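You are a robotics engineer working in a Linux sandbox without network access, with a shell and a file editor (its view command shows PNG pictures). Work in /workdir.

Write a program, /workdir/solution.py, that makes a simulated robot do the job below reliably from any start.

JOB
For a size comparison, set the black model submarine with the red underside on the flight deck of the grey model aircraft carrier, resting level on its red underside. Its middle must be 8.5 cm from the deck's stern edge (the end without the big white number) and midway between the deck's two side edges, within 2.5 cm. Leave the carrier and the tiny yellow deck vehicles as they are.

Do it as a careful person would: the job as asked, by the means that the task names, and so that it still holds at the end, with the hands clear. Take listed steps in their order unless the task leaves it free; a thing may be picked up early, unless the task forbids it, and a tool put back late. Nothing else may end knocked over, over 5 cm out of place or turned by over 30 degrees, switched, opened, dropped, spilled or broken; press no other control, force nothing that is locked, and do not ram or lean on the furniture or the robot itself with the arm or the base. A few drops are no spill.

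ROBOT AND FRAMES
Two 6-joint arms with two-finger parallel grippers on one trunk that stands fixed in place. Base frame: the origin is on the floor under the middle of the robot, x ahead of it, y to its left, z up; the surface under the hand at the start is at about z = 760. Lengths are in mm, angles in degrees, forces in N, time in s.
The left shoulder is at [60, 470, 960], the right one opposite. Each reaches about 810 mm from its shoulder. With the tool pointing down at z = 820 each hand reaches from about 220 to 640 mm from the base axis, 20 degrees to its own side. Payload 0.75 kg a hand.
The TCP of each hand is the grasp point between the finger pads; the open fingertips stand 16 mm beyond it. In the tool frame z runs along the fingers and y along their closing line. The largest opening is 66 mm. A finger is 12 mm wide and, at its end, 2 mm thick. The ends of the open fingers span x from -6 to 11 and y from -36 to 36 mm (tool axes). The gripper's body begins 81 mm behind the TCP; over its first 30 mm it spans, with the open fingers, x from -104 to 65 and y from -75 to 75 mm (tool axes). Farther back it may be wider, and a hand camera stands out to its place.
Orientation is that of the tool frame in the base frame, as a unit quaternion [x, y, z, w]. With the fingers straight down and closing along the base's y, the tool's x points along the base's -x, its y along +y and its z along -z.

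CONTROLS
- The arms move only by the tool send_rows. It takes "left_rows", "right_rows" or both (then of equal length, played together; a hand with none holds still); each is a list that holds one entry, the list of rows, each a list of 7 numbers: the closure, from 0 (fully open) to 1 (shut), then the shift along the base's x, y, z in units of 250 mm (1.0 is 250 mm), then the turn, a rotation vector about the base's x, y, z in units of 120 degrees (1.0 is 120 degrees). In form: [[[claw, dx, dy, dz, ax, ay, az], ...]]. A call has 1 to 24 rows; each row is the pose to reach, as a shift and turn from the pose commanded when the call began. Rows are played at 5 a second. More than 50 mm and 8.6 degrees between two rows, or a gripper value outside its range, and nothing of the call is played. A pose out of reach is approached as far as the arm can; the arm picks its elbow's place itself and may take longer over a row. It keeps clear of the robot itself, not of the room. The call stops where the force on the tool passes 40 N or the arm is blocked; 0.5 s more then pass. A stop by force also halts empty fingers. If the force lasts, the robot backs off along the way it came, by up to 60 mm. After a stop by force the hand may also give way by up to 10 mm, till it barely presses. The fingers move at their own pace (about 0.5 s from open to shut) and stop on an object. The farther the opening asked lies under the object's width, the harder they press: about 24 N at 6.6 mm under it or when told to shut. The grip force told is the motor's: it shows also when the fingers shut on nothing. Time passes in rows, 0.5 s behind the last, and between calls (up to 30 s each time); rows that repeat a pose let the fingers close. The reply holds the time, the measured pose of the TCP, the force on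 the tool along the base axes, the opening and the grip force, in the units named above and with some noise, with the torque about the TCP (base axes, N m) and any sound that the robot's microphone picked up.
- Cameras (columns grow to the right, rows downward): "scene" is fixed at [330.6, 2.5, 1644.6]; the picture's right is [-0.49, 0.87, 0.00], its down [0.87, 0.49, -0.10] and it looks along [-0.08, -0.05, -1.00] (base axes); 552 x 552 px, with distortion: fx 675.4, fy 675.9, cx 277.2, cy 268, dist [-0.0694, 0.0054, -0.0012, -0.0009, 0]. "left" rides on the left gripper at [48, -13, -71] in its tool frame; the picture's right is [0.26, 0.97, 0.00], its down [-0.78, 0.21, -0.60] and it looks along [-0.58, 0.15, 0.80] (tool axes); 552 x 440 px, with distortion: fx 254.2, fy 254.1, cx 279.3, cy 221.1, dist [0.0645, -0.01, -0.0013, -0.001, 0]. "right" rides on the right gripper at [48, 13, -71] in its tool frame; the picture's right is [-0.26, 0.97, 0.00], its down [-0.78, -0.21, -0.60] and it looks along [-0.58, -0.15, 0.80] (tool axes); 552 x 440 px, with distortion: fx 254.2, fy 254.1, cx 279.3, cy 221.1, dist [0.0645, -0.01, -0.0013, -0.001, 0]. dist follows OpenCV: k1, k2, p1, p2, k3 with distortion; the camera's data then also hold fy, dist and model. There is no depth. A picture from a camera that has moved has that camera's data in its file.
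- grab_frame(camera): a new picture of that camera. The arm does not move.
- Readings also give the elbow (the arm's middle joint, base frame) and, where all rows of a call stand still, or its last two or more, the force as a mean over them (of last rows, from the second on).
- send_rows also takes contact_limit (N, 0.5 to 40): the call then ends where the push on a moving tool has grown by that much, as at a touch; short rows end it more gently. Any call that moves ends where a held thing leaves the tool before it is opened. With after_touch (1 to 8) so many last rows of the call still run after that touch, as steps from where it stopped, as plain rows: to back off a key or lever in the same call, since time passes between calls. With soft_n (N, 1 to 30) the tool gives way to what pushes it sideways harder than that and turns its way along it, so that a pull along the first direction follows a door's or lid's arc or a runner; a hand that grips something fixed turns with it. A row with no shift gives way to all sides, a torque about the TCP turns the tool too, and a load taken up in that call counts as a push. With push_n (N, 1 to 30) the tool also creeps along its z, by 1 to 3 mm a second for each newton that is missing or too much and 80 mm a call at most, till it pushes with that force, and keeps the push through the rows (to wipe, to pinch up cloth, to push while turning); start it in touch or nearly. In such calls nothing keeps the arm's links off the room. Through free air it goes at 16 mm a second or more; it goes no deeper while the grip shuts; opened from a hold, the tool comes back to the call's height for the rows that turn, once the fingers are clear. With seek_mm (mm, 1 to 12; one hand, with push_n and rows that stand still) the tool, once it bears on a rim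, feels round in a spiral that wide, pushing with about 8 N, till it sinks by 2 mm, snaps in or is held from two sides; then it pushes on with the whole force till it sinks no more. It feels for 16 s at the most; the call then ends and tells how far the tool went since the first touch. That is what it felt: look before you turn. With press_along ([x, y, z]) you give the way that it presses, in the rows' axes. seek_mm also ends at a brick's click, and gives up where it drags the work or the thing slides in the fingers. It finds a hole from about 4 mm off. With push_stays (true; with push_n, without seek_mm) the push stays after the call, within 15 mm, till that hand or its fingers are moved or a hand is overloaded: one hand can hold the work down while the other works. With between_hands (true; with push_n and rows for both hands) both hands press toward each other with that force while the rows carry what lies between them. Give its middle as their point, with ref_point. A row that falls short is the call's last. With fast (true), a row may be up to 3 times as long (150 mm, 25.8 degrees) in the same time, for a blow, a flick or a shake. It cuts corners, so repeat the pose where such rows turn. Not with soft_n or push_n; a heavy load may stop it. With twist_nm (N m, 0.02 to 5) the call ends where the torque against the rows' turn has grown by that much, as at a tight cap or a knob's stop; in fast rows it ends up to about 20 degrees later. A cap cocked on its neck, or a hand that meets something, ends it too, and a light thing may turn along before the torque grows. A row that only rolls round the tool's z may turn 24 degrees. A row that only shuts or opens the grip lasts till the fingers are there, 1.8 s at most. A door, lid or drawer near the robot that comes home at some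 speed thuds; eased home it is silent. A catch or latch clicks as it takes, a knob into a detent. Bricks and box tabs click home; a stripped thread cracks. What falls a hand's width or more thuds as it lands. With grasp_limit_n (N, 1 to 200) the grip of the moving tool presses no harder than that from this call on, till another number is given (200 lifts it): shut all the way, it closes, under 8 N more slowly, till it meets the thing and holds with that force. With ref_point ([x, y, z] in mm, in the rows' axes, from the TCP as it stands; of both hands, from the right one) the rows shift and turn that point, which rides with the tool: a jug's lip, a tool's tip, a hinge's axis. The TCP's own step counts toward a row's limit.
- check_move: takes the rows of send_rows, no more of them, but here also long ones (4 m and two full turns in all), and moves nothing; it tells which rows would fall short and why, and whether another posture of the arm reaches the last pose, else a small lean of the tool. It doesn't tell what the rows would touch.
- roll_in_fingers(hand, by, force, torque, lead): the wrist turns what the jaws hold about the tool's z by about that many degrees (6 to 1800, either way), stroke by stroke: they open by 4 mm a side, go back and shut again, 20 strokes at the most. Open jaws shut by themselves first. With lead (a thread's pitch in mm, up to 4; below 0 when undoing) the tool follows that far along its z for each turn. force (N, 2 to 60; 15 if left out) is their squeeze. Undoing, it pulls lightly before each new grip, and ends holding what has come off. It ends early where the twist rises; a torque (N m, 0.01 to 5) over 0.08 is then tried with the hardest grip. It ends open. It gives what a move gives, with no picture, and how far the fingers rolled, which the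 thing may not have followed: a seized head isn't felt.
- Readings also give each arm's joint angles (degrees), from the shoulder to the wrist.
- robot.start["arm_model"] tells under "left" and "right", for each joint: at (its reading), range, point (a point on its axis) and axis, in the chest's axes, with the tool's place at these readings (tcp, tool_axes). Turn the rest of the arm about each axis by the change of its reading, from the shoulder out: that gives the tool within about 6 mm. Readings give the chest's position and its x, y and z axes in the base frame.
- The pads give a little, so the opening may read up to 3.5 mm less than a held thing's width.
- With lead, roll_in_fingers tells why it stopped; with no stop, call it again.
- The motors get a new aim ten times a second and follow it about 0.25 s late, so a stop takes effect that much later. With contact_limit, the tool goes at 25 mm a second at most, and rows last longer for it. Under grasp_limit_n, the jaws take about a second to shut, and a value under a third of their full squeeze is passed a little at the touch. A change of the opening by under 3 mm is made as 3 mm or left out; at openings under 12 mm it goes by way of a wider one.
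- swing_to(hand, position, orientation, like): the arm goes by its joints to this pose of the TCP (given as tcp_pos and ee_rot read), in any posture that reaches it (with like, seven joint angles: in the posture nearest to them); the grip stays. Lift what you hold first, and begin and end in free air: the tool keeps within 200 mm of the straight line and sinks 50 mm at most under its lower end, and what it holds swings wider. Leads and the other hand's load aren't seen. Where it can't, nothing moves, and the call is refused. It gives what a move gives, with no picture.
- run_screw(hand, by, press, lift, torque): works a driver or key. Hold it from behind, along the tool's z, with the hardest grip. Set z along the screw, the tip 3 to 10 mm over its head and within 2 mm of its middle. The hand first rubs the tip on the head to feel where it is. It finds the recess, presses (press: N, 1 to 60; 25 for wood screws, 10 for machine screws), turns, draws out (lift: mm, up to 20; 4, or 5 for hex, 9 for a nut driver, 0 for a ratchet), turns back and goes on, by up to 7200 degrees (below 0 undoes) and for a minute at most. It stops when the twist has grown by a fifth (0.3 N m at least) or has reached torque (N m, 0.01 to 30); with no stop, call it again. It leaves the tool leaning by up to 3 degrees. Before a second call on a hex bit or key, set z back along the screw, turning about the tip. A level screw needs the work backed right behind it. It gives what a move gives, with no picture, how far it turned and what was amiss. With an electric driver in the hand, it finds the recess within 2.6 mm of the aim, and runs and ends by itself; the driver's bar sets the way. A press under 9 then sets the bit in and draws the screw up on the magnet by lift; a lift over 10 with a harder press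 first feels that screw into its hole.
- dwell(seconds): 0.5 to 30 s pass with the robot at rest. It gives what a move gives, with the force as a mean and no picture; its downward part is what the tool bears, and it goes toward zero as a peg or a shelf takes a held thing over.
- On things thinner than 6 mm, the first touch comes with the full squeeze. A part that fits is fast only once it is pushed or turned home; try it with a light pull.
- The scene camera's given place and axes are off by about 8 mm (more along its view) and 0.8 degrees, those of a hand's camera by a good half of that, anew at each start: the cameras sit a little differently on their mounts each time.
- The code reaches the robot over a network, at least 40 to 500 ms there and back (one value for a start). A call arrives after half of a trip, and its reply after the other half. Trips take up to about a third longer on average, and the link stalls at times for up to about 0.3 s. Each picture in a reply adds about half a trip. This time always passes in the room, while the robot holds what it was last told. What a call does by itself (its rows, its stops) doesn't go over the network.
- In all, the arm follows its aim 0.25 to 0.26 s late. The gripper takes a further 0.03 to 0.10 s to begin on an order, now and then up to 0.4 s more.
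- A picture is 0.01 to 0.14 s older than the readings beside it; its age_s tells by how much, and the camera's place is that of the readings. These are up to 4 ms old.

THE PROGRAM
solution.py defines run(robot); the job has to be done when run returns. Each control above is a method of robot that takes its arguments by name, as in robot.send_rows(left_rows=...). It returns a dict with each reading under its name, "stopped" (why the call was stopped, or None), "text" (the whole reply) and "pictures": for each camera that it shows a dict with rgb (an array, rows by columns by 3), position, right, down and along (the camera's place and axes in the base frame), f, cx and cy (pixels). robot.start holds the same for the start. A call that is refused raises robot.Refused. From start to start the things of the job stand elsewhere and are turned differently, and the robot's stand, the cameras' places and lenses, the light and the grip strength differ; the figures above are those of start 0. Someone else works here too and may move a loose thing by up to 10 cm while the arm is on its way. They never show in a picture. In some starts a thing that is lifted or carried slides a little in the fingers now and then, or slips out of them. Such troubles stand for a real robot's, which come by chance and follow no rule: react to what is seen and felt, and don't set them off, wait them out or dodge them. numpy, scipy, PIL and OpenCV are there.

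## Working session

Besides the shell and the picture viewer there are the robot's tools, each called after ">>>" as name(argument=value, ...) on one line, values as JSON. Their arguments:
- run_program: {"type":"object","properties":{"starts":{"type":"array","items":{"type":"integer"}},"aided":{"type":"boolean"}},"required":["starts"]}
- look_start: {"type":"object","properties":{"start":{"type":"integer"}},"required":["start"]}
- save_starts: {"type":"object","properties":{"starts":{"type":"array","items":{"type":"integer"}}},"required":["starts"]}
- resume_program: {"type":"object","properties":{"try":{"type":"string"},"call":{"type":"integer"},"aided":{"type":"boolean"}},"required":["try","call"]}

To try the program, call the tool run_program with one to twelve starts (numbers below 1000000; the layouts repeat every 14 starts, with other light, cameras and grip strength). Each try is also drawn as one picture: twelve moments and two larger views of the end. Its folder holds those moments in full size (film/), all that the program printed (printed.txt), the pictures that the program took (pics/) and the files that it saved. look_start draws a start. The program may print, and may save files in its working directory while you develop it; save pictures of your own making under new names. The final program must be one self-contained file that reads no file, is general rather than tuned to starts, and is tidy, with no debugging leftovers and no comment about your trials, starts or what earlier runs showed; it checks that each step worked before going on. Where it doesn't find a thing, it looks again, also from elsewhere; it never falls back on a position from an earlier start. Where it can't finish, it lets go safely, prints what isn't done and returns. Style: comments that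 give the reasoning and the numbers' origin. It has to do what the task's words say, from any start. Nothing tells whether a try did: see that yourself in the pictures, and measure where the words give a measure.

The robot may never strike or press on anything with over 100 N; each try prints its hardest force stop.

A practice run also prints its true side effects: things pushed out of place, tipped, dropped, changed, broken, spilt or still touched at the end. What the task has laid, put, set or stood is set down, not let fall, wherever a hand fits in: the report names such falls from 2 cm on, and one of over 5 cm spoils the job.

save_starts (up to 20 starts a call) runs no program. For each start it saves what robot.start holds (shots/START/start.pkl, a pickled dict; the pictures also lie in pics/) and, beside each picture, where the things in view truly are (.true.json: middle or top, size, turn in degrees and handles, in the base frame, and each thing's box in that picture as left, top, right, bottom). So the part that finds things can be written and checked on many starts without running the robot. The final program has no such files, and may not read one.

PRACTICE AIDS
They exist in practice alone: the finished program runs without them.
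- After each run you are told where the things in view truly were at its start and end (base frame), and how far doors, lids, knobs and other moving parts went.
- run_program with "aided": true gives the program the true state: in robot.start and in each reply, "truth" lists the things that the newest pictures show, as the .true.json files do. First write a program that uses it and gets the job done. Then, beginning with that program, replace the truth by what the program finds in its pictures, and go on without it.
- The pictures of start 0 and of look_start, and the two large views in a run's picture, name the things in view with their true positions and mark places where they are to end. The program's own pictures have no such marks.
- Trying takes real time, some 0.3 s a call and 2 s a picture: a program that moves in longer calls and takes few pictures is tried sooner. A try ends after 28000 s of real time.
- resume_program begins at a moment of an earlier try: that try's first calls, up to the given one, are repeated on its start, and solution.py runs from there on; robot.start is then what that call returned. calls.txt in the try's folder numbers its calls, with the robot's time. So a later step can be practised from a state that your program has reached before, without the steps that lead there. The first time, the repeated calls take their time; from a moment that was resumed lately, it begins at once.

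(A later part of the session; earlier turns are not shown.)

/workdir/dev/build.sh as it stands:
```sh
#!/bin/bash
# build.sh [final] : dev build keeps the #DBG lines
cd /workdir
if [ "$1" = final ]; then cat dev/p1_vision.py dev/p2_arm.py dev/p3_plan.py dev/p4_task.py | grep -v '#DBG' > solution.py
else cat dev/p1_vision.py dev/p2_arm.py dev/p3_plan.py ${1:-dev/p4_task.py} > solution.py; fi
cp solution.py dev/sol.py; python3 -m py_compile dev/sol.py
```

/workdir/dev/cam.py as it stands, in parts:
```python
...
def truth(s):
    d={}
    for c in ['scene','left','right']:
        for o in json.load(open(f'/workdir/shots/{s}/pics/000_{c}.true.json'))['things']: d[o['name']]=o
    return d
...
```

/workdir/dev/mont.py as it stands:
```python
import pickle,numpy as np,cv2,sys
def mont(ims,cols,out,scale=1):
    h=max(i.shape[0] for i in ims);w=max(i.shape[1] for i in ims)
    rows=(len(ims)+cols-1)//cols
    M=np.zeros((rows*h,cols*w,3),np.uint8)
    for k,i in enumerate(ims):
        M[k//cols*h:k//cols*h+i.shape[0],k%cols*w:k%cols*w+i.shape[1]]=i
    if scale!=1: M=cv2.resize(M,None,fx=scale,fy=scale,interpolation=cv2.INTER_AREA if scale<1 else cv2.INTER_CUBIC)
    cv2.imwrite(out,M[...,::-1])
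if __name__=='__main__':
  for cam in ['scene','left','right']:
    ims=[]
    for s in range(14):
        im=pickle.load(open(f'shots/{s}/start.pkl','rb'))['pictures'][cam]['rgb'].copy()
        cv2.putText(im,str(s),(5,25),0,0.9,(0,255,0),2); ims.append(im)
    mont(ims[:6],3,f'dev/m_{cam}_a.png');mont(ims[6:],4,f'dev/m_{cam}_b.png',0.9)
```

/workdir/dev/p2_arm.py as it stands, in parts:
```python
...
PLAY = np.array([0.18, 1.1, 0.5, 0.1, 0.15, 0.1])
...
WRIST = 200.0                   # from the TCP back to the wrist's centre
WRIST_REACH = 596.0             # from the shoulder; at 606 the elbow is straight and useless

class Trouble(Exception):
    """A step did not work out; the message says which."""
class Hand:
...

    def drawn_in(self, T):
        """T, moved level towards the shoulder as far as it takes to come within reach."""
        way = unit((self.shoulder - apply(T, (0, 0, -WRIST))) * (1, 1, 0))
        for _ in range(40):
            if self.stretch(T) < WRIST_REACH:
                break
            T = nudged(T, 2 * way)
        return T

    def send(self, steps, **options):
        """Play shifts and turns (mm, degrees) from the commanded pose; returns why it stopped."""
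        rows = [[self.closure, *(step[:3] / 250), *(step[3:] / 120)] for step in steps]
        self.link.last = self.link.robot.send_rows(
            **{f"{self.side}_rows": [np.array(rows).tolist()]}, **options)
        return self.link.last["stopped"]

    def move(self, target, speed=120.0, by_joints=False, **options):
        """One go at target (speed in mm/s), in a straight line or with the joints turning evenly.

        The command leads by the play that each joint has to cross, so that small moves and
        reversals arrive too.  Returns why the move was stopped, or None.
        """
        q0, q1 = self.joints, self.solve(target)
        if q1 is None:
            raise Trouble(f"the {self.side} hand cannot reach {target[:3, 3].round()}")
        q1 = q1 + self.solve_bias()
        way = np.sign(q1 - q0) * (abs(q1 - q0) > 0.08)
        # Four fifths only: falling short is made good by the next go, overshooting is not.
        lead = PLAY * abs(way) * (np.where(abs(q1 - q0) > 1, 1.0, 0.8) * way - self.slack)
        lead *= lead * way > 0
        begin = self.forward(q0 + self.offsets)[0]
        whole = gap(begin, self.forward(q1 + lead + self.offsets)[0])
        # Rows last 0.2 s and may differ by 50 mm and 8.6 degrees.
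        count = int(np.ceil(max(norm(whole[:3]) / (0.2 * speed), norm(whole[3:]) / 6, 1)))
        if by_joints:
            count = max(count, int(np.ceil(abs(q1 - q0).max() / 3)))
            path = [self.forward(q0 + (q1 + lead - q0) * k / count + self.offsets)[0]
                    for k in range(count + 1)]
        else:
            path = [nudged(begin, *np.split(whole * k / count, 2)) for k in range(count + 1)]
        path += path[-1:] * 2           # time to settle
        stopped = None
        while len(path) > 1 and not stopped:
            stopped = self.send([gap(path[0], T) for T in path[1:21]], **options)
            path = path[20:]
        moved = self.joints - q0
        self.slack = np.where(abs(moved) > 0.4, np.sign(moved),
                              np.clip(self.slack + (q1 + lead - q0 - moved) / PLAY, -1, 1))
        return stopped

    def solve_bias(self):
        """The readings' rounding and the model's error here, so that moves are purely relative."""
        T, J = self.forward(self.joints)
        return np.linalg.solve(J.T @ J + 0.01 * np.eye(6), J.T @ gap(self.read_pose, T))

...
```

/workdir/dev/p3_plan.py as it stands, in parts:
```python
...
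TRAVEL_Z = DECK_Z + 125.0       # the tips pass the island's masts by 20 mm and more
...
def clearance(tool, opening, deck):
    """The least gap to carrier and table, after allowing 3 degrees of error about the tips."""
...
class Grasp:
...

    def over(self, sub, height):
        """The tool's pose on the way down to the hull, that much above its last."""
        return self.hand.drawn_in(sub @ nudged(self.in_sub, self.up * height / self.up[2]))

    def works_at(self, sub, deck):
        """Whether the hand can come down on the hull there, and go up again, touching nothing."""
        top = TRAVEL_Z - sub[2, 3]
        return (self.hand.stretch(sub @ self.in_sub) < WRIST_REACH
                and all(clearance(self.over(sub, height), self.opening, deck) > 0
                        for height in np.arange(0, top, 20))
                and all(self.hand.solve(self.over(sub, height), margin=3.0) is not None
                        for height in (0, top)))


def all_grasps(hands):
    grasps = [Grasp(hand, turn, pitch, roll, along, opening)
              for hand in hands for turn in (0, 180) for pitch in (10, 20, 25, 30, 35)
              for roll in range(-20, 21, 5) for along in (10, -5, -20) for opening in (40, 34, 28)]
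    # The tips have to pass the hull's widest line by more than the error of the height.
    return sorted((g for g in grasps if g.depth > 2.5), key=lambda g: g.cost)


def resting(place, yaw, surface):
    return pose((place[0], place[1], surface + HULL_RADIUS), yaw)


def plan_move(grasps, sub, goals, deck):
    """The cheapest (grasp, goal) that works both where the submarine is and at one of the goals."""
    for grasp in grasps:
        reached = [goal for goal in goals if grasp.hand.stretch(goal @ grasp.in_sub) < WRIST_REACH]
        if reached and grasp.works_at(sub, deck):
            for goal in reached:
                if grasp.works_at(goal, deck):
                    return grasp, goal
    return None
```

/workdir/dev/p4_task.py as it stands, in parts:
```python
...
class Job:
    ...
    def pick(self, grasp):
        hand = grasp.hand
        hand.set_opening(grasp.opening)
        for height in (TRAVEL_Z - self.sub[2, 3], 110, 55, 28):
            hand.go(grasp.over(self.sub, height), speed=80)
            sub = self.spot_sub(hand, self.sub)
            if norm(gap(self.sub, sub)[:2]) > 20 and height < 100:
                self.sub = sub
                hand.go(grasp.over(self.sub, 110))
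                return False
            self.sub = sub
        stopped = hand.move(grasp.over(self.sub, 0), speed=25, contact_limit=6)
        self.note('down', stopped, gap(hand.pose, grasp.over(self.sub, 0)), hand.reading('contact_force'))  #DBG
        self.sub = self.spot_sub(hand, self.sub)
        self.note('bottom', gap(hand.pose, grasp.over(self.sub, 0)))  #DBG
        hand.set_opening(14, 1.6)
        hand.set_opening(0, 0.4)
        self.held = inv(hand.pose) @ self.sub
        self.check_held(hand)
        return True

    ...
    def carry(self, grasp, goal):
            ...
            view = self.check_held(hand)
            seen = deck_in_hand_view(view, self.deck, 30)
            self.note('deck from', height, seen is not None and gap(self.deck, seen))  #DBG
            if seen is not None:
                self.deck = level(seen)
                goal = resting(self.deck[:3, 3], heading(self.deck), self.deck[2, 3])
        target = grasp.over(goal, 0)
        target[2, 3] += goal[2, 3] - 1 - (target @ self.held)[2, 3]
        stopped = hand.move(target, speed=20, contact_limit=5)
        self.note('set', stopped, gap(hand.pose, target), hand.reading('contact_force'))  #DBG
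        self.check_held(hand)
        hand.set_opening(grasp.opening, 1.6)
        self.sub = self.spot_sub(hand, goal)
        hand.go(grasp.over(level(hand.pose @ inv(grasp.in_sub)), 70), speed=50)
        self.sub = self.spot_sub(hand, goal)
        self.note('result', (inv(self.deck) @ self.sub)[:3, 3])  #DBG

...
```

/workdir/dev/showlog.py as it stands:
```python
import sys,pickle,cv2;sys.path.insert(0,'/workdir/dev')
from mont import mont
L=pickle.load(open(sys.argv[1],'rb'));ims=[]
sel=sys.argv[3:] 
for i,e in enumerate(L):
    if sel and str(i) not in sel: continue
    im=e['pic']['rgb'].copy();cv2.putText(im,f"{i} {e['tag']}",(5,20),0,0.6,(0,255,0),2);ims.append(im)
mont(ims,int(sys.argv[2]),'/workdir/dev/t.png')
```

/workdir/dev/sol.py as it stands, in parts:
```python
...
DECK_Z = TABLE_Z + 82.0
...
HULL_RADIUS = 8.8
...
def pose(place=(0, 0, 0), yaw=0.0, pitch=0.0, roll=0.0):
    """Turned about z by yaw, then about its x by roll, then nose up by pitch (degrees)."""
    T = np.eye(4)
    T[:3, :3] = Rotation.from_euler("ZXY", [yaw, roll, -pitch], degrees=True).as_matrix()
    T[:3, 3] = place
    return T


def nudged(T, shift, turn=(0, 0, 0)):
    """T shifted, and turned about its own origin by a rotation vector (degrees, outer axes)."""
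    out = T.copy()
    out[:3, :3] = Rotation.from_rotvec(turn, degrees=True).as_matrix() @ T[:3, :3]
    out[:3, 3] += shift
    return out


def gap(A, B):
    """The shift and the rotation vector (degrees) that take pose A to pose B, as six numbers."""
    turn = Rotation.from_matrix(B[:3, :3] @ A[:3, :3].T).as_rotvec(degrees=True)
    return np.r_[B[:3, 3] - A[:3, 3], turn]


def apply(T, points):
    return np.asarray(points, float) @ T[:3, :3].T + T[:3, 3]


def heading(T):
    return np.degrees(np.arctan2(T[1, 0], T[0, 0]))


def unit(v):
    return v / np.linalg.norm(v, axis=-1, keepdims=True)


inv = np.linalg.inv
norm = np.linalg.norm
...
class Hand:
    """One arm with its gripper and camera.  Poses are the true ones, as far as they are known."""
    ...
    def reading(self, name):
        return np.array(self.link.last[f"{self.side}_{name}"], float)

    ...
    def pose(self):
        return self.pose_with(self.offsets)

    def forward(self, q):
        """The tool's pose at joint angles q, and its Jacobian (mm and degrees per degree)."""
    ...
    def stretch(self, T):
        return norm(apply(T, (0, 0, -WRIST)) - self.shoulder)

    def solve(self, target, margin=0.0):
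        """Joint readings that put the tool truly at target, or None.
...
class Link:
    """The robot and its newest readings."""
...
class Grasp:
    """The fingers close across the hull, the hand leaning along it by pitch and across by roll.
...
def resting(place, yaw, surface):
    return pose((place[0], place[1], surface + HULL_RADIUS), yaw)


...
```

```bash
cd /workdir; cat runs/006_start3/notes.txt; python3 dev/showlog.py runs/006_start3/log.pkl 3
```

```text
  6.8    go right [ 300.0 -560.0 1080.0] miss [-0.0  0.8 -6.4 -1.5 -0.1  0.1] None [12.7 -4.2  6.7] [-21.7 -18.8 104.4   1.3  95.1 -21.6]
 13.1    go left [ 300.0  560.0 1080.0] miss [ 1.1 -0.1 -3.7  0.9 -0.1 -0.1] None [12.2  2.9  6.1] [-21.3 -19.2 105.2   0.8  94.4 -21.1]
 13.1 PIC 0 scene [([346.0, 49.0, 777.0], 90.0, 0)]
 13.1 scene deck [537.1  33.1 842.0] -90.0004825096141 sub 0.61312234 [370.0  46.0 768.8] -87.99999999999999
 13.1 left turn 0 pitch 30 roll 0 along -5 open 40 depth 7.8
 27.1    opening 40 40.0 0.1 None
 39.1    go left [524.0  47.0 974.0] miss [ 0.0  1.9 21.6 -2.9 -1.8  0.6] None [-24.3  18.1  -4.0] [ 35.4  55.4  25.2  23.1  84.9 126.1]
 40.4    go left [524.0  47.0 974.0] miss [ 2.4  0.0  3.6 -0.3 -0.9 -0.2] None [ 30.7 -22.5   5.6] [ 34.9  50.0  33.0  24.8  80.5 124.8]
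 40.4 PIC 1 left [([346.0, 49.0, 777.0], 90.0, 0)]
 40.4 camera shift [ 1.2 -0.3 -7.1]
 40.4 offsets [-0.2  0.0 -0.2 -0.8  0.0 -0.3] deck before [-21.5   4.5   0.3  -0.9   0.3   0.2] after [-16.7   9.1  -0.1  -0.3  -0.4   0.2]
 40.4 left turn 0 pitch 30 roll 0 along -5 open 40 depth 7.8
 44.0    opening 40 40.0 0.1 None
 47.2    go left [353.0  60.0 974.0] miss [ -0.4   2.9 -12.3   0.3   0.9   0.7] None [ 14.1 -13.2   2.0] [ 47.5  14.9  89.9  24.5  53.4 128.2]
 48.5    go left [353.0  60.0 974.0] miss [ 1.1 -1.7  0.0 -0.1  0.4 -0.2] None [ 1.5 -2.2  5.5] [ 47.3  14.8  92.3  25.0  51.6 128.0]
 48.5 PIC 2 left [([346.0, 49.0, 777.0], 90.0, 0)]
 48.5 spot 0.68299025 0.9625 [352.1  53.6 772.3] -89.71801596089026 moved [-1.2 -1.0  3.6 -0.1 -0.0 -1.9] in tool [-94.0   1.9 178.7]
 52.3    go left [352.0  59.0 889.0] miss [ 0.7 -0.2 -0.0  0.0 -0.2 -0.0] None [ 3.0 -3.0  5.9] [ 47.1  22.1  98.7  32.3  40.8 116.7]
 52.3 PIC 3 left [([346.0, 49.0, 777.0], 90.0, 0)]
 52.3 spot 0.7401783 0.9625 [351.6  53.1 772.0] -89.78635420506396 moved [-0.5 -0.5 -0.3  0.7  0.0 -0.1] in tool [-53.8  -0.6 104.5]
 55.6    go left [352.0  58.0 834.0] miss [-0.2  1.5  0.2  0.2  0.1  0.3] None [ 3.8 -2.4  5.7] [ 47.2  28.3 100.9  38.8  33.9 108.3]
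 55.6 PIC 4 left [([346.0, 49.0, 777.0], 90.0, 0)]
 55.6 spot 0.76023287 0.9625 [351.4  53.2 771.0] -89.74618306644432 moved [-0.2  0.0 -1.0 -0.2 -0.0  0.0] in tool [-28.6   0.5  56.1]
 58.6    go left [351.0  58.0 806.0] miss [ 0.9 -0.2 -1.4 -0.1 -0.2  0.1] None [ 3.1 -1.9  4.8] [ 47.2  31.3 101.9  42.4  30.9 104.3]
 58.6 PIC 5 left [([346.0, 49.0, 777.0], 90.0, 0)]
 58.6 spot 0.82891965 0.95 [351.3  54.1 771.2] -89.67890482240134 moved [-0.0  0.9  0.2 -1.1 -0.0  0.1] in tool [-14.4  -1.0  33.6]
 61.5 down stopped in row 3 (left hand): the force on the tool changed by as much as was asked; the commanded pose now lies on the row's line, as far along as the tool got [  2.2  -0.4 -17.6  -0.5  -0.5   0.2] [ 5.2 -5.5 -5.2]
 61.5 PIC 6 left [([346.0, 49.0, 777.0], 90.0, 0)]
 61.5 spot 0.8063766 0.9743589743589743 [351.4  54.2 770.7] -89.68375519638126 moved [ 0.0  0.1 -0.5 -1.5 -0.0 -0.0] in tool [-7.8 -2.4 24.5]
 61.5 bottom [  2.2  -0.3 -18.1  -0.5  -0.5   0.2]
 66.1    opening 14 14.0 0.1 None
 67.5    opening 0 0.0 17.2 None
 67.5 PIC 7 left [([344.0, 49.0, 777.0], 90.0, 7)]
 67.5 held 0.56 0.0 [-1.6  0.9  6.0  1.4  0.0  0.1] [350.2  56.4 776.4] -89.60538698499485
 67.5 PIC 8 scene [([344.0, 49.0, 777.0], 90.0, 7)]
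```

View /workdir/dev/t.png

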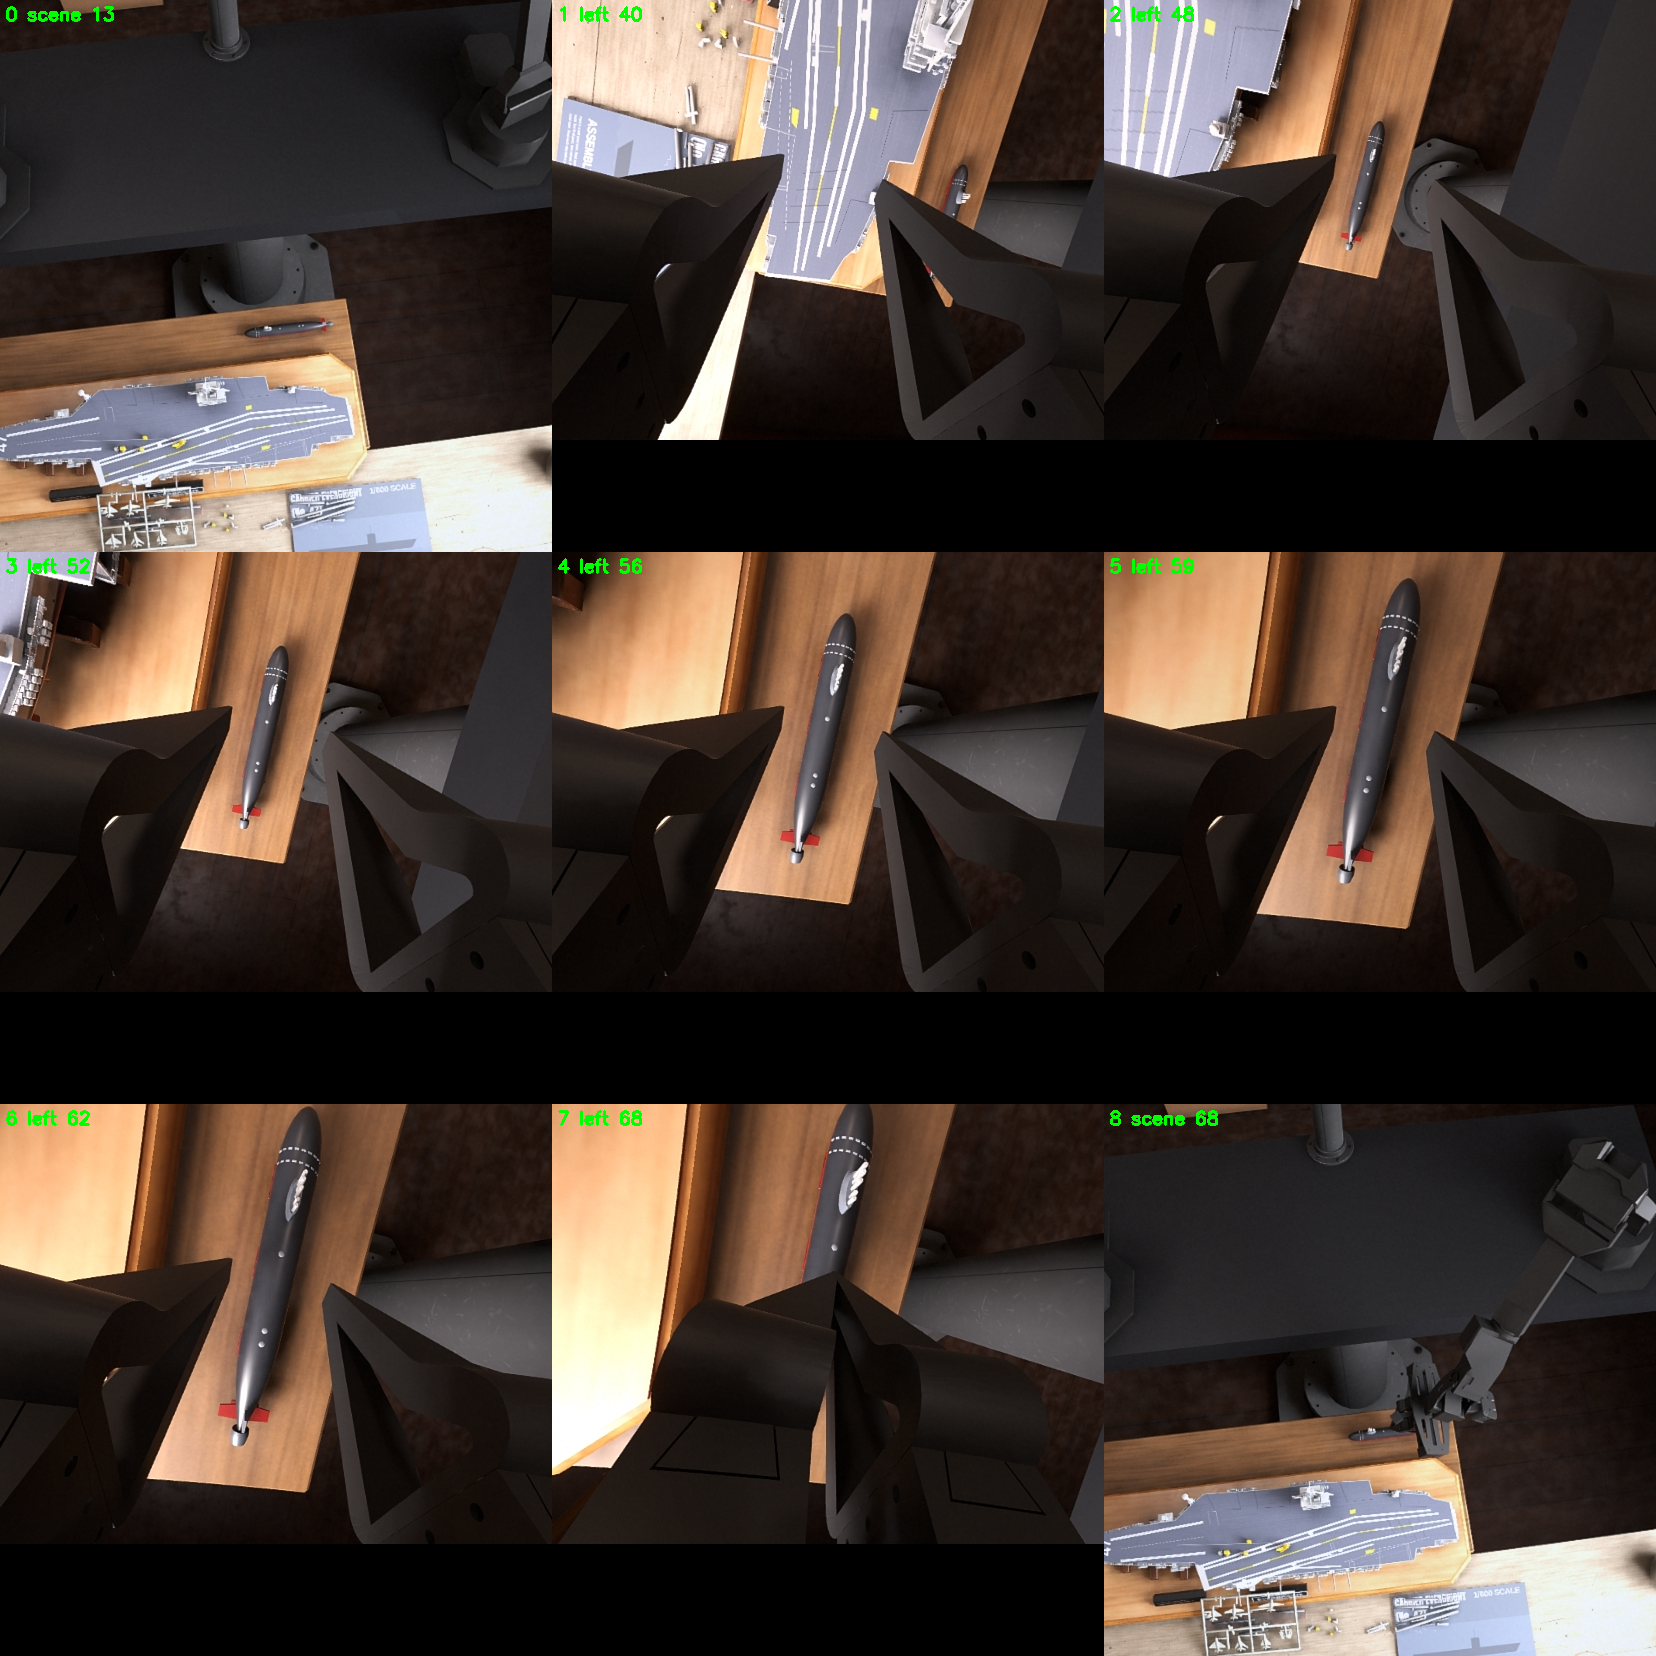

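```bash
cd /workdir; cat > dev/t5.py <<'E'
import sys,time,pickle;sys.path.insert(0,'/workdir/dev')
from sol import *
from cam import truth
import os;os.chdir('/tmp')
class R:pass
np.set_printoptions(suppress=True,precision=1,linewidth=200)
for s in range(14):
    r=R();r.start=pickle.load(open(f'/workdir/shots/{s}/start.pkl','rb'));T=truth(s);link=Link(r);hands=[Hand(link,h) for h in('left','right')]
    deck=pose(T['aft flight deck']['top'],T['aft flight deck']['yaw']+180);sub=resting(T['model submarine']['centre'],T['model submarine']['yaw']+180,760)
    goal=resting(deck[:3,3],heading(deck),DECK_Z)
    if s==0:
        h=hands[0];print(h.shoulder,h.limits,h.pivots)
        for e in (10,15,20,25,30,35,40,50,60,80): print(e,round(h.stretch(h.forward(np.array([40,50,e,0,60,0.]))[0])),end='; ')
        print()
    out=[]
    for h,turn,p,ro,al in [(0,0,30,0,-5),(0,0,35,0,-20),(0,0,35,10,-20),(0,0,40,10,-20),(0,0,40,15,-20),(1,180,35,0,10),(1,180,35,10,10)]:
        g=Grasp(hands[h],turn,p,ro,al,34); out.append('%3.0f/%3.0f'%(hands[h].stretch(sub@g.in_sub),hands[h].stretch(goal@g.in_sub)))
    print(s,deck[:2,3],(inv(deck)@sub)[:2,3].round(),*out)
import glob
for f in glob.glob('/workdir/runs/004*/moves.pkl')+['/workdir/runs/003_start0/moves.pkl']:
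    M=pickle.load(open(f,'rb'))['moves']
    print(f,[(round(m['read']['left_joint angles'][3]),round(norm(m['read']['left_contact_force']))) for m in M if m['hand']=='left'])
E
python3 dev/t5.py
```

```text
[ 60.  470.  960.1] [[-175. -104.    2. -175. -105. -175.]
 [ 175.   70.  178.  175.  126.  175.]] [[  60.   470.   912. ]
 [  60.   470.   960.1]
 [ 146.9  359.8 1231.9]
 [ 270.4  203.  1219.1]
 [ 332.1  124.6 1212.7]
 [ 331.3  125.7 1108. ]]
10 606; 15 605; 20 604; 25 601; 30 598; 35 593; 40 587; 50 571; 60 552; 80 500; 
0 [462. -15.] [   0. -163.] 449/558 425/537 408/515 398/505 391/495 408/524 391/501
1 [373. 351.] [ 115. -157.] 316/253 287/227 290/211 277/198 280/190 656/838 627/809
2 [562. -15.] [ 147. -171.] 622/634 598/615 582/591 571/583 564/572 379/604 353/579
3 [512.  35.] [ -14. -166.] 426/564 405/546 385/522 377/514 367/502 487/594 470/571
4 [373. 351.] [  86. -189.] 291/253 262/227 270/211 257/198 262/190 631/838 602/809
5 [562. -15.] [   0. -175.] 501/634 480/615 460/591 451/583 442/572 465/604 445/579
6 [512. -15.] [  94. -141.] 567/595 543/575 526/552 516/544 509/532 391/563 368/539
7 [512.  35.] [ 123. -174.] 532/564 507/546 491/521 481/514 473/502 379/594 358/571
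8 [337. 387.] [ 124. -171.] 276/215 248/192 254/172 241/160 245/150 651/853 622/825
9 [462. -15.] [   6. -160.] 456/558 431/537 415/515 405/506 398/495 405/524 388/501
10 [462.  85.] [ 161. -162.] 502/495 477/478 462/453 452/445 445/433 361/592 342/572
11 [512.  35.] [  67. -176.] 484/564 460/546 443/522 433/514 425/502 418/594 399/571
12 [512.  35.] [ 118. -198.] 515/564 490/546 475/522 464/514 458/502 365/594 345/571
13 [512. -15.] [ -24. -142.] 472/595 451/575 430/552 422/543 413/532 471/563 452/539
/workdir/runs/004_start3/moves.pkl [(106, 14), (65, 22), (65, 4), (65, 17), (66, 8), (65, 9), (63, 9), (66, 23), (82, 22), (58, 16), (53, 10), (90, 20), (98, 8), (102, 7), (103, 7), (103, 7), (94, 10)]
/workdir/runs/004_start11/moves.pkl [(106, 14), (66, 23), (66, 23), (65, 19), (66, 9), (65, 10), (63, 10), (66, 22), (82, 23), (58, 28), (53, 9), (73, 24), (82, 5), (86, 7), (86, 7), (87, 8), (77, 9)]
/workdir/runs/004_start9/moves.pkl [(105, 13), (68, 19), (68, 7), (67, 18), (68, 7), (67, 9), (64, 8), (67, 23), (84, 21), (61, 23), (58, 8), (82, 20), (90, 7), (94, 6), (95, 6), (96, 6), (86, 9)]
/workdir/runs/004_start8/moves.pkl [(107, 15), (105, 15), (106, 7), (106, 6), (108, 6), (107, 9), (118, 14), (113, 14), (106, 15), (114, 16), (104, 9), (69, 22), (77, 8), (80, 7), (81, 7), (81, 6), (71, 9)]
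/workdir/runs/004_start10/moves.pkl [(105, 13), (89, 14), (89, 5), (89, 11), (90, 7), (89, 9), (87, 8), (89, 17), (102, 16), (84, 14), (80, 8), (68, 20), (77, 7), (80, 7), (82, 5), (82, 6), (71, 8)]Traceback (most recent call last):
  File "/workdir/dev/t5.py", line 21, in <module>
    M=pickle.load(open(f,'rb'))['moves']
                  ~~~~^^^^^^^^
FileNotFoundError: [Errno 2] No such file or directory: '/workdir/runs/003_start0/moves.pkl'
```

```bash
cd /workdir; cat > dev/t6.py <<'E'
import sys,time,pickle,glob;sys.path.insert(0,'/workdir/dev')
from sol import *
import os;os.chdir('/tmp')
class R:pass
np.set_printoptions(suppress=True,precision=2,linewidth=200)
for f in sorted(glob.glob('/workdir/runs/004*/moves.pkl')):
    D=pickle.load(open(f,'rb'));r=R();r.start=D['start'];link=Link(r);h=Hand(link,'left')
    X=[];Y=[]
    for m in D['moves']:
        if m['hand']!='left':continue
        link.last=m['read'];C=pose(m['cmd'][0]);C[:3,:3]=m['cmd'][1]
        T,J=h.forward(h.joints);dq=np.linalg.solve(J,gap(h.read_pose,C))
        w=np.r_[h.reading('contact_force'),h.reading('moment')]
        tau=(J[:3].T@w[:3])*180/np.pi/1000+J[3:].T@w[3:]
        X.append(tau);Y.append(dq)
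        if 'start3' in f: print(tau,dq)
    X=np.array(X);Y=np.array(Y)
    fit=[np.polyfit(X[:,k],Y[:,k],1) for k in range(6)]
    print(f[-20:],'slope',np.array(fit)[:,0],'off',np.array(fit)[:,1],'res',np.array([np.std(Y[:,k]-np.polyval(fit[k],X[:,k])) for k in range(6)]),'max',abs(X).max(0))
E
python3 dev/t6.py
```

```text
04_start10/moves.pkl slope [ 0.06 -0.32 -0.05  0.54 -0.03 11.07] off [-0.36 -0.02 -0.16  2.31 -0.49 -2.1 ] res [0.35 0.64 0.43 1.   0.52 0.83] max [1.35 4.57 5.21 0.68 3.78 0.11]
04_start11/moves.pkl slope [-0.02 -0.25 -0.11  0.78  0.07 12.52] off [-0.34 -0.52  0.37  2.32 -0.76 -2.04] res [0.35 0.99 0.44 1.05 0.43 1.06] max [2.37 5.28 6.91 0.7  5.03 0.08]
[ 0.15  0.77  4.26 -0.02  1.82  0.04] [ 0.9   0.35  0.65 -1.   -1.28  0.57]
[ 1.2   1.03  5.6  -0.47  4.46 -0.04] [-0.18 -0.05  0.23  2.01 -1.08 -1.77]
[-0.14 -2.11 -1.46  0.17 -0.17 -0.02] [-0.03  0.24  0.15  2.01 -0.53 -1.87]
[ 0.55  0.84  4.11 -0.49  3.16 -0.03] [-0.2   0.37 -0.62  2.17 -0.67 -2.25]
[-0.69 -3.77 -3.4   0.29 -1.16 -0.06] [-0.4   0.44  0.34  2.83 -0.46 -2.89]
[ 0.53  5.11  3.82 -0.49  0.97  0.03] [-0.57 -2.11 -0.19  2.04 -0.16 -1.93]
[ 0.15  4.6   3.45 -0.45  0.8   0.05] [-0.33 -1.9  -0.53  1.35  0.07 -1.67]
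[-1.17 -0.47 -5.29  0.15 -4.1  -0.06] [-0.48 -2.46  1.26  1.9  -1.45 -1.57]
[-1.17  0.86 -4.52  0.31 -2.88 -0.07] [-0.58 -1.87  0.68  3.16 -0.47 -3.59]
[ 1.75  1.3   3.92 -0.06  2.96  0.01] [-0.58  0.18 -0.29  1.48 -0.19 -1.01]
[ 0.82  5.02  3.49 -0.74  0.76 -0.04] [-0.82 -2.74  1.17  2.07 -1.02 -1.76]
[-2.25  0.35 -4.95  0.27 -3.42  0.03] [-0.34 -1.61  1.02  2.14 -1.25 -2.03]
[-0.27 -2.93 -3.16  0.42 -0.74 -0.07] [-0.38  0.78  0.92  3.21 -1.25 -3.25]
[-0.89 -3.12 -2.99  0.28 -0.68 -0.06] [-0.46  0.76  0.71  3.77 -0.53 -4.2 ]
[-0.24 -2.92 -3.08  0.41 -0.57 -0.07] [-0.41  1.01  0.28  3.8  -0.32 -4.11]
[-0.16 -3.43 -3.26  0.43 -0.48 -0.11] [-0.43  1.03  0.3   4.09 -0.23 -4.32]
[-0.28  4.6   3.74 -0.76  0.53  0.  ] [-0.47 -1.55 -0.11  2.28 -0.52 -2.41]
004_start3/moves.pkl slope [ 0.01 -0.33 -0.08  1.21  0.04 20.12] off [-0.34 -0.43  0.35  2.37 -0.67 -1.79] res [0.35 0.85 0.45 1.03 0.44 0.81] max [2.25 5.11 5.6  0.76 4.46 0.11]
004_start8/moves.pkl slope [ 0.14 -0.34 -0.13 -0.11  0.08 -4.62] off [ 0.02 -0.13 -0.18 -0.15  0.13  0.14] res [0.18 0.72 0.2  0.19 0.2  0.25] max [0.51 2.99 4.87 0.59 2.56 0.07]
004_start9/moves.pkl slope [ 0.02 -0.34 -0.11  1.17  0.09 14.76] off [-0.35 -0.27  0.32  2.71 -0.92 -2.33] res [0.44 0.95 0.48 1.43 0.41 1.26] max [2.17 5.14 6.05 0.5  4.16 0.16]
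```

```bash
cd /workdir; python3 - <<'E'
s=open('dev/p2_arm.py').read()
a=s.index('        q0, q1 = self.joints, self.solve(target)'); b=s.index('    def solve_bias')
s=s[:a]+'''        q0, q1 = self.joints, self.solve(target)
        if q1 is None:
            raise Trouble(f"the {self.side} hand cannot reach {target[:3, 3].round()}")
        q1 = q1 + self.solve_bias()
        way = np.sign(q1 - q0) * (abs(q1 - q0) > 0.08)
        # Four fifths only: falling short is made good by the next go, overshooting is not.
        slack = np.where(abs(q1 - q0) > 1, 1.0, 0.8) * way
        slack = np.where((slack - self.slack) * way > 0, slack, self.slack)
        first, last = q0 + PLAY * self.slack, q1 + PLAY * slack
        begin = self.forward(first)[0]
        whole = gap(begin, self.forward(last)[0])
        # Rows last 0.2 s and may differ by 50 mm and 8.6 degrees.
        count = int(np.ceil(max(norm(whole[:3]) / (0.2 * speed), norm(whole[3:]) / 6, 1)))
        if by_joints:
            count = max(count, int(np.ceil(abs(q1 - q0).max() / 3)))
            path = [self.forward(q)[0] for q in np.linspace(first, last, count + 1)]
        else:
            path = [nudged(begin, *np.split(whole * k / count, 2)) for k in range(count + 1)]
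        path += path[-1:] * 2           # time to settle
        stopped = None
        while len(path) > 1 and not stopped:
            stopped = self.send([gap(path[0], T) for T in path[1:21]], **options)
            path = path[20:]
        moved = self.joints - q0
        self.slack = np.where(abs(moved) > 0.4, np.sign(moved),
                              np.clip((last - self.joints) / PLAY, -1, 1))
        if stopped:                     # a stop puts the command where the tool is
            self.slack = np.zeros(6)
        return stopped

'''+s[b:]
s=s.replace('''WRIST_REACH = 596.0             # from the shoulder; at 606 the elbow is straight and useless''',
'''# From the shoulder to the wrist.  At 606 the elbow is straight; the nearer to that, the more the
# joints' friction reads as a force on the tool, until it trips the 40 N stop.
WRIST_REACH, EASY_REACH = 592.0, 565.0''')
s=s.replace('''    def drawn_in(self, T):
        """T, moved level towards the shoulder as far as it takes to come within reach."""
        way = unit((self.shoulder - apply(T, (0, 0, -WRIST))) * (1, 1, 0))
        for _ in range(40):
            if self.stretch(T) < WRIST_REACH:
                break
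            T = nudged(T, 2 * way)
        return T
''','''    def drawn_in(self, T, reach=EASY_REACH):
        """T, moved level towards the shoulder as far as it takes to come within that reach."""
        way = apply(T, (0, 0, -WRIST)) - self.shoulder
        out = norm(way[:2]) - np.sqrt(reach ** 2 - way[2] ** 2)
        return nudged(T, -max(out, 0) * unit(way * (1, 1, 0)))
''')
open('dev/p2_arm.py','w').write(s)

s=open('dev/p3_plan.py').read()
a=s.index('    def over(self'); 
s=s[:a]+'''    def over(self, sub, height):
        """The tool's pose on the way down to the hull, that much above its last."""
        # The lowest 25 mm are straight; above them the arm need not stretch any farther.
        reach = max(self.hand.stretch(sub @ nudged(self.in_sub, 25 * self.up)), EASY_REACH)
        return self.hand.drawn_in(sub @ nudged(self.in_sub, self.up * height / self.up[2]), reach)

    def strain(self, sub):
        return max(self.hand.stretch(sub @ self.in_sub) - EASY_REACH, 0)

    def joints_at(self, sub, deck):
        """The joints with the hull there; None if the way down is out of reach or obstructed."""
        top = TRAVEL_Z - sub[2, 3]
        if (self.strain(sub) < WRIST_REACH - EASY_REACH
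                and all(clearance(self.over(sub, height), self.opening, deck) > 0
                        for height in np.arange(0, top, 20))
                and self.hand.solve(self.over(sub, top), margin=3.0) is not None):
            return self.hand.solve(self.over(sub, 0), margin=3.0)
        return None


def all_grasps(hands):
    grasps = [Grasp(hand, turn, pitch, roll, along, opening)
              for hand in hands for turn in (0, 180) for pitch in (0, 10, 20, 25, 30, 35, 40)
              for roll in range(-20, 21, 5) for along in (10, -5, -20) for opening in (40, 34, 28)]
    # The tips have to pass the hull's widest line by more than the error of the height.
    return [grasp for grasp in grasps if grasp.depth > 2.5]


def resting(place, yaw, surface):
    return pose((place[0], place[1], surface + HULL_RADIUS), yaw)


def plan_move(grasps, sub, goals, deck):
    """The cheapest (grasp, goal) that works both where the submarine is and at one of the goals."""
    choices = [(grasp.cost + 0.7 * (grasp.strain(sub) + grasp.strain(goal)), grasp, goal)
               for grasp in grasps for goal in goals]
    best, least = None, np.inf
    for cost, grasp, goal in sorted(choices, key=lambda choice: choice[0]):
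        if cost >= least:
            break
        first = grasp.joints_at(sub, deck)
        last = None if first is None else grasp.joints_at(goal, deck)
        if last is not None:
            # A nearly straight wrist is twitchy, and a long turn swings the load about.
            cost += max(25 - min(first[4], last[4]), 0) + 0.1 * max(abs(last - first).max() - 60, 0)
            if cost < least:
                best, least = (grasp, goal), cost
    return best
'''
open('dev/p3_plan.py','w').write(s)
s=open('dev/p4_task.py').read()
s=s.replace('speed=25, contact_limit=6)','speed=25, contact_limit=20)').replace('speed=20, contact_limit=5)','speed=20, contact_limit=20)')
open('dev/p4_task.py','w').write(s)
E
dev/build.sh; python3 dev/t4.py
```

```text
0 [   0. -163.] ('left turn 0 pitch 30 roll 0 along -5 open 40 depth 7.8', array([ 58.,  39.,  96.,  39.,  25., 115.]), array([ 43.,  49.,  57.,  26.,  55., 122.])) 0.4
1 [ 115. -157.] ('left turn 180 pitch 10 roll 5 along -5 open 40 depth 5.9', array([50., 36., 95., -5., 60.,  8.]), array([ 25.,  12., 116.,  -9.,  60., -14.])) 1.0
2 [ 147. -171.] ('left turn 0 pitch 40 roll 15 along -20 open 34 depth 3.0', array([ 59.,  61.,  54.,  22.,  25., 127.]), array([ 36.,  55.,  50.,  35.,  45., 102.])) 1.1
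3 [ -14. -166.] ('left turn 0 pitch 30 roll 0 along -5 open 40 depth 7.8', array([ 48.,  36., 102.,  47.,  27.,  98.]), array([ 36.,  50.,  54.,  28.,  60., 115.])) 0.3
4 [  86. -189.] ('left turn 180 pitch 10 roll 0 along -5 open 40 depth 7.8', array([ 52.,  32., 102.,   1.,  56.,   6.]), array([ 23.,  13., 115.,  -4.,  62., -20.])) 1.8
5 [   0. -175.] ('left turn 0 pitch 40 roll 10 along -20 open 40 depth 4.0', array([48., 41., 95., 72., 20., 71.]), array([ 35.,  58.,  43.,  35.,  52., 107.])) 1.7
6 [  94. -141.] ('left turn 0 pitch 30 roll 15 along -5 open 28 depth 3.8', array([ 61.,  54.,  64.,   6.,  29., 143.]), array([ 43.,  49.,  56.,  18.,  44., 120.])) 0.8
7 [ 123. -174.] ('left turn 0 pitch 30 roll 0 along -5 open 40 depth 7.8', array([ 58.,  52.,  69.,  26.,  37., 130.]), array([ 36.,  50.,  54.,  28.,  60., 115.])) 0.2
8 [ 124. -171.] ('left turn 180 pitch 10 roll 0 along -5 open 40 depth 7.8', array([ 50.,  30., 106.,   1.,  54.,   4.]), array([ 19.,   6., 125.,  -5.,  58., -23.])) 1.3
9 [   6. -160.] ('left turn 0 pitch 30 roll 0 along -5 open 40 depth 7.8', array([ 58.,  39.,  94.,  38.,  26., 116.]), array([ 43.,  49.,  57.,  26.,  55., 122.])) 0.3
10 [ 161. -162.] ('left turn 0 pitch 25 roll 5 along -5 open 40 depth 5.9', array([ 64.,  46.,  77.,  12.,  32., 144.]), array([ 37.,  34.,  83.,  23.,  46., 113.])) 0.3
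11 [  67. -176.] ('left turn 0 pitch 30 roll 0 along -5 open 40 depth 7.8', array([ 55.,  44.,  85.,  34.,  30., 118.]), array([ 36.,  50.,  54.,  28.,  60., 115.])) 0.3
12 [ 118. -198.] ('left turn 0 pitch 30 roll 0 along -5 open 40 depth 7.8', array([ 60.,  49.,  75.,  27.,  33., 131.]), array([ 36.,  50.,  54.,  28.,  60., 115.])) 0.3
13 [ -24. -142.] ('left turn 0 pitch 25 roll 15 along -5 open 34 depth 3.0', array([ 55.,  38.,  94.,   9.,  19., 134.]), array([ 45.,  51.,  51.,  10.,  50., 126.])) 1.7
```

>>> run_program(starts=[3,2,8], aided=true)

```text
start 3: the program ran to its end; ended at 105 s after 50 calls; force stops 0; side effects: carrier is still touched; picture: runs/007_start3/film.png
truly, at the start (base frame, mm): model submarine middle [346.0, 49.0, 777.0], turned 90.0 degrees; aft flight deck top [512.0, 35.0, 842.0], turned 90.0 degrees; model aircraft carrier middle [514.0, -154.0, 856.0], turned 90.0 degrees; tiny crash crane middle [527.0, -138.0, 852.0], turned 90.0 degrees; tiny tow tractor middle [511.0, -188.0, 847.0], turned 90.0 degrees; tiny tow tractor middle [528.0, -194.0, 847.0], turned 90.0 degrees; tiny fire truck middle [524.0, -222.0, 849.0], turned 90.0 degrees; sprue stub middle [522.0, -231.0, 848.0], turned 90.0 degrees; wooden display base middle [500.0, -169.0, 775.0], turned 90.0 degrees; ship nameplate middle [584.0, -156.0, 786.0], turned 90.0 degrees; tiny wide-winged bomber middle [603.0, -170.0, 788.0], turned 90.0 degrees; dark runner with a middle pin middle [613.0, -145.0, 765.0], turned 90.0 degrees; tiny swept-wing attack jet middle [606.0, -228.0, 786.0], turned 89.0 degrees; tiny mid-size delta jet middle [605.0, -259.0, 786.0], turned 90.0 degrees; aircraft sprue middle [626.0, -206.0, 778.0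], turned 90.0 degrees; sanding stick middle [619.0, -202.0, 761.0], turned 90.0 degrees
truly, at the end (base frame, mm): model submarine middle [516.0, 35.0, 859.0], turned 92.0 degrees; aft flight deck top [505.0, 35.0, 842.0], turned 92.0 degrees; short dark pinned offcut middle [613.0, 25.0, 764.0], turned 90.0 degrees; thick dark runner with an end pin middle [619.0, 63.0, 765.0], turned 90.0 degrees; dark T-shaped runner middle [629.0, 45.0, 765.0], turned 90.0 degrees; very thin light sprue rod middle [636.0, 57.0, 764.0], turned 90.0 degrees; plain light sprue rod middle [621.0, 110.0, 764.0], turned 90.0 degrees; light runner with three pins middle [632.0, 95.0, 765.0], turned 90.0 degrees; long light runner with a short branch middle [642.0, 70.0, 765.0], turned 90.0 degrees; short light pinned offcut middle [650.0, 50.0, 764.0], turned 90.0 degrees; short thin dark sprue rod middle [652.0, 24.0, 764.0], turned 90.0 degrees; long light runner with a long branch middle [653.0, 64.0, 765.0], turned 90.0 degrees; thin dark sprue rod middle [658.0, 65.0, 764.0], turned 90.0 degrees; thin dark sprue rod middle [653.0, 86.0, 764.0], turned 93.0 degrees; sprue corner middle [653.0, -12.0, 762.0], turned 90.0 degrees; model aircraft carrier middle [514.0, -154.0, 856.0], turned 92.0 degrees
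truly, parts that move: dial turns from 0 (shut) to 355 (open) degrees: 0 at the start, 0 to 0 on the way, 0 at the end; booklet cover turns from 0 (shut) to 180 (open) degrees: -0 at the start, -0 to -0 on the way, -0 at the end
the submarine is not seen

start 2: the program ran to its end; ended at 138 s after 51 calls; force stops 0; side effects: none; picture: runs/007_start2/film.png
truly, at the start (base frame, mm): model submarine middle [391.0, -162.0, 777.0], turned 90.0 degrees; aft flight deck top [562.0, -15.0, 842.0], turned 90.0 degrees; tiny tow tractor middle [561.0, -238.0, 847.0], turned 90.0 degrees; tiny fire truck middle [574.0, -272.0, 849.0], turned 90.0 degrees; sprue stub middle [572.0, -282.0, 848.0], turned 90.0 degrees; tiny tow tractor middle [578.0, -244.0, 847.0], turned 90.0 degrees; sprue stub middle [580.0, -252.0, 844.0], turned 90.0 degrees; tiny crash crane middle [577.0, -188.0, 852.0], turned 90.0 degrees; model aircraft carrier middle [564.0, -204.0, 856.0], turned 90.0 degrees; wooden display base middle [549.0, -219.0, 775.0], turned 90.0 degrees; plain light sprue rod middle [671.0, 59.0, 764.0], turned 90.0 degrees; thick dark runner with an end pin middle [669.0, 12.0, 765.0], turned 90.0 degrees; short dark pinned offcut middle [663.0, -25.0, 764.0], turned 90.0 degrees; light runner with three pins middle [682.0, 45.0, 765.0], turned 90.0 degrees; dark T-shaped runner middle [679.0, -5.0, 765.0], turned 90.0 degrees; very thin light sprue rod middle [686.0, 6.0, 764.0], turned 90.0 degrees
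truly, at the end (base frame, mm): model submarine middle [562.0, -13.0, 859.0], turned 91.0 degrees; aft flight deck top [560.0, -14.0, 842.0], turned 91.0 degrees; turntable platter middle [510.0, -715.0, 810.0], turned to -0.0 degrees (shut 0.0, open 360.0); display turntable middle [534.0, -715.0, 775.0], turned 90.0 degrees
truly, parts that move: turntable platter turns from 0 (shut) to 360 (open) degrees: -0 at the start, -0 to -0 on the way, -0 at the end; booklet cover turns from 0 (shut) to 180 (open) degrees: -0 at the start, -0 to -0 on the way, -0 at the end

start 8: the program ran to its end; ended at 50 s after 15 calls; force stops 0; side effects: none; picture: runs/007_start8/film.png
truly, at the start (base frame, mm): model submarine middle [304.0, 178.0, 777.0], turned 135.0 degrees; aft flight deck top [337.0, 387.0, 842.0], turned 135.0 degrees; plain light sprue rod middle [362.0, 516.0, 764.0], turned 135.0 degrees; thick dark runner with an end pin middle [394.0, 482.0, 765.0], turned 135.0 degrees; light runner with three pins middle [380.0, 514.0, 765.0], turned 135.0 degrees; long light runner with a short branch middle [404.0, 504.0, 765.0], turned 135.0 degrees; dark T-shaped runner middle [414.0, 477.0, 765.0], turned 135.0 degrees; short dark pinned offcut middle [416.0, 451.0, 764.0], turned 135.0 degrees; thin dark sprue rod middle [401.0, 523.0, 764.0], turned 138.0 degrees; stubby thick light offcut middle [405.0, 529.0, 765.0], turned 135.0 degrees; long light runner with a long branch middle [417.0, 507.0, 765.0], turned 135.0 degrees; short light pinned offcut middle [424.0, 494.0, 764.0], turned 135.0 degrees; thin dark sprue rod middle [420.0, 511.0, 764.0], turned 135.0 degrees; booklet cover middle [401.0, 570.0, 763.0],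 turned to -0.0 degrees (shut 0.0, open 180.0); instruction booklet middle [401.0, 570.0, 761.0], turned 134.0 degrees; tiny crash crane middle [470.0, 274.0, 852.0], turned 135.0 degrees
truly, at the end (base frame, mm): model submarine middle [267.0, 246.0, 777.0], turned 134.0 degrees; model aircraft carrier middle [473.0, 255.0, 856.0], turned 135.0 degrees; wooden display base middle [473.0, 234.0, 775.0], turned 135.0 degrees; tiny crash crane middle [470.0, 274.0, 852.0], turned 135.0 degrees; tiny fire truck middle [528.0, 214.0, 849.0], turned 135.0 degrees; tiny wide-winged bomber middle [547.0, 305.0, 788.0], turned 135.0 degrees; dark runner with a middle pin middle [537.0, 331.0, 765.0], turned 135.0 degrees; tiny swept-wing attack jet middle [589.0, 267.0, 786.0], turned 134.0 degrees; sanding stick middle [580.0, 295.0, 761.0], turned 135.0 degrees; plain dark runner middle [584.0, 303.0, 765.0], turned 135.0 degrees; aircraft sprue middle [588.0, 297.0, 778.0], turned 135.0 degrees; tiny folded-wing radar plane middle [565.0, 348.0, 772.0], turned 135.0 degrees; tiny mid-size delta jet middle [611.0, 244.0, 786.0], turned 135.0 degrees; long dark runner middle [603.0, 272.0, 765.0], turned 135.0 degrees; sprue corner middle [471.0, 453.0, 762.0], turned 135.0 degrees; history plaque middle [626.0, 186.0, 786.0], turned 135.0 degrees
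truly, parts that move: booklet cover turns from 0 (shut) to 180 (open) degrees: -0 at the start, -0 to -0 on the way, -0 at the end
the submarine is not seen
```

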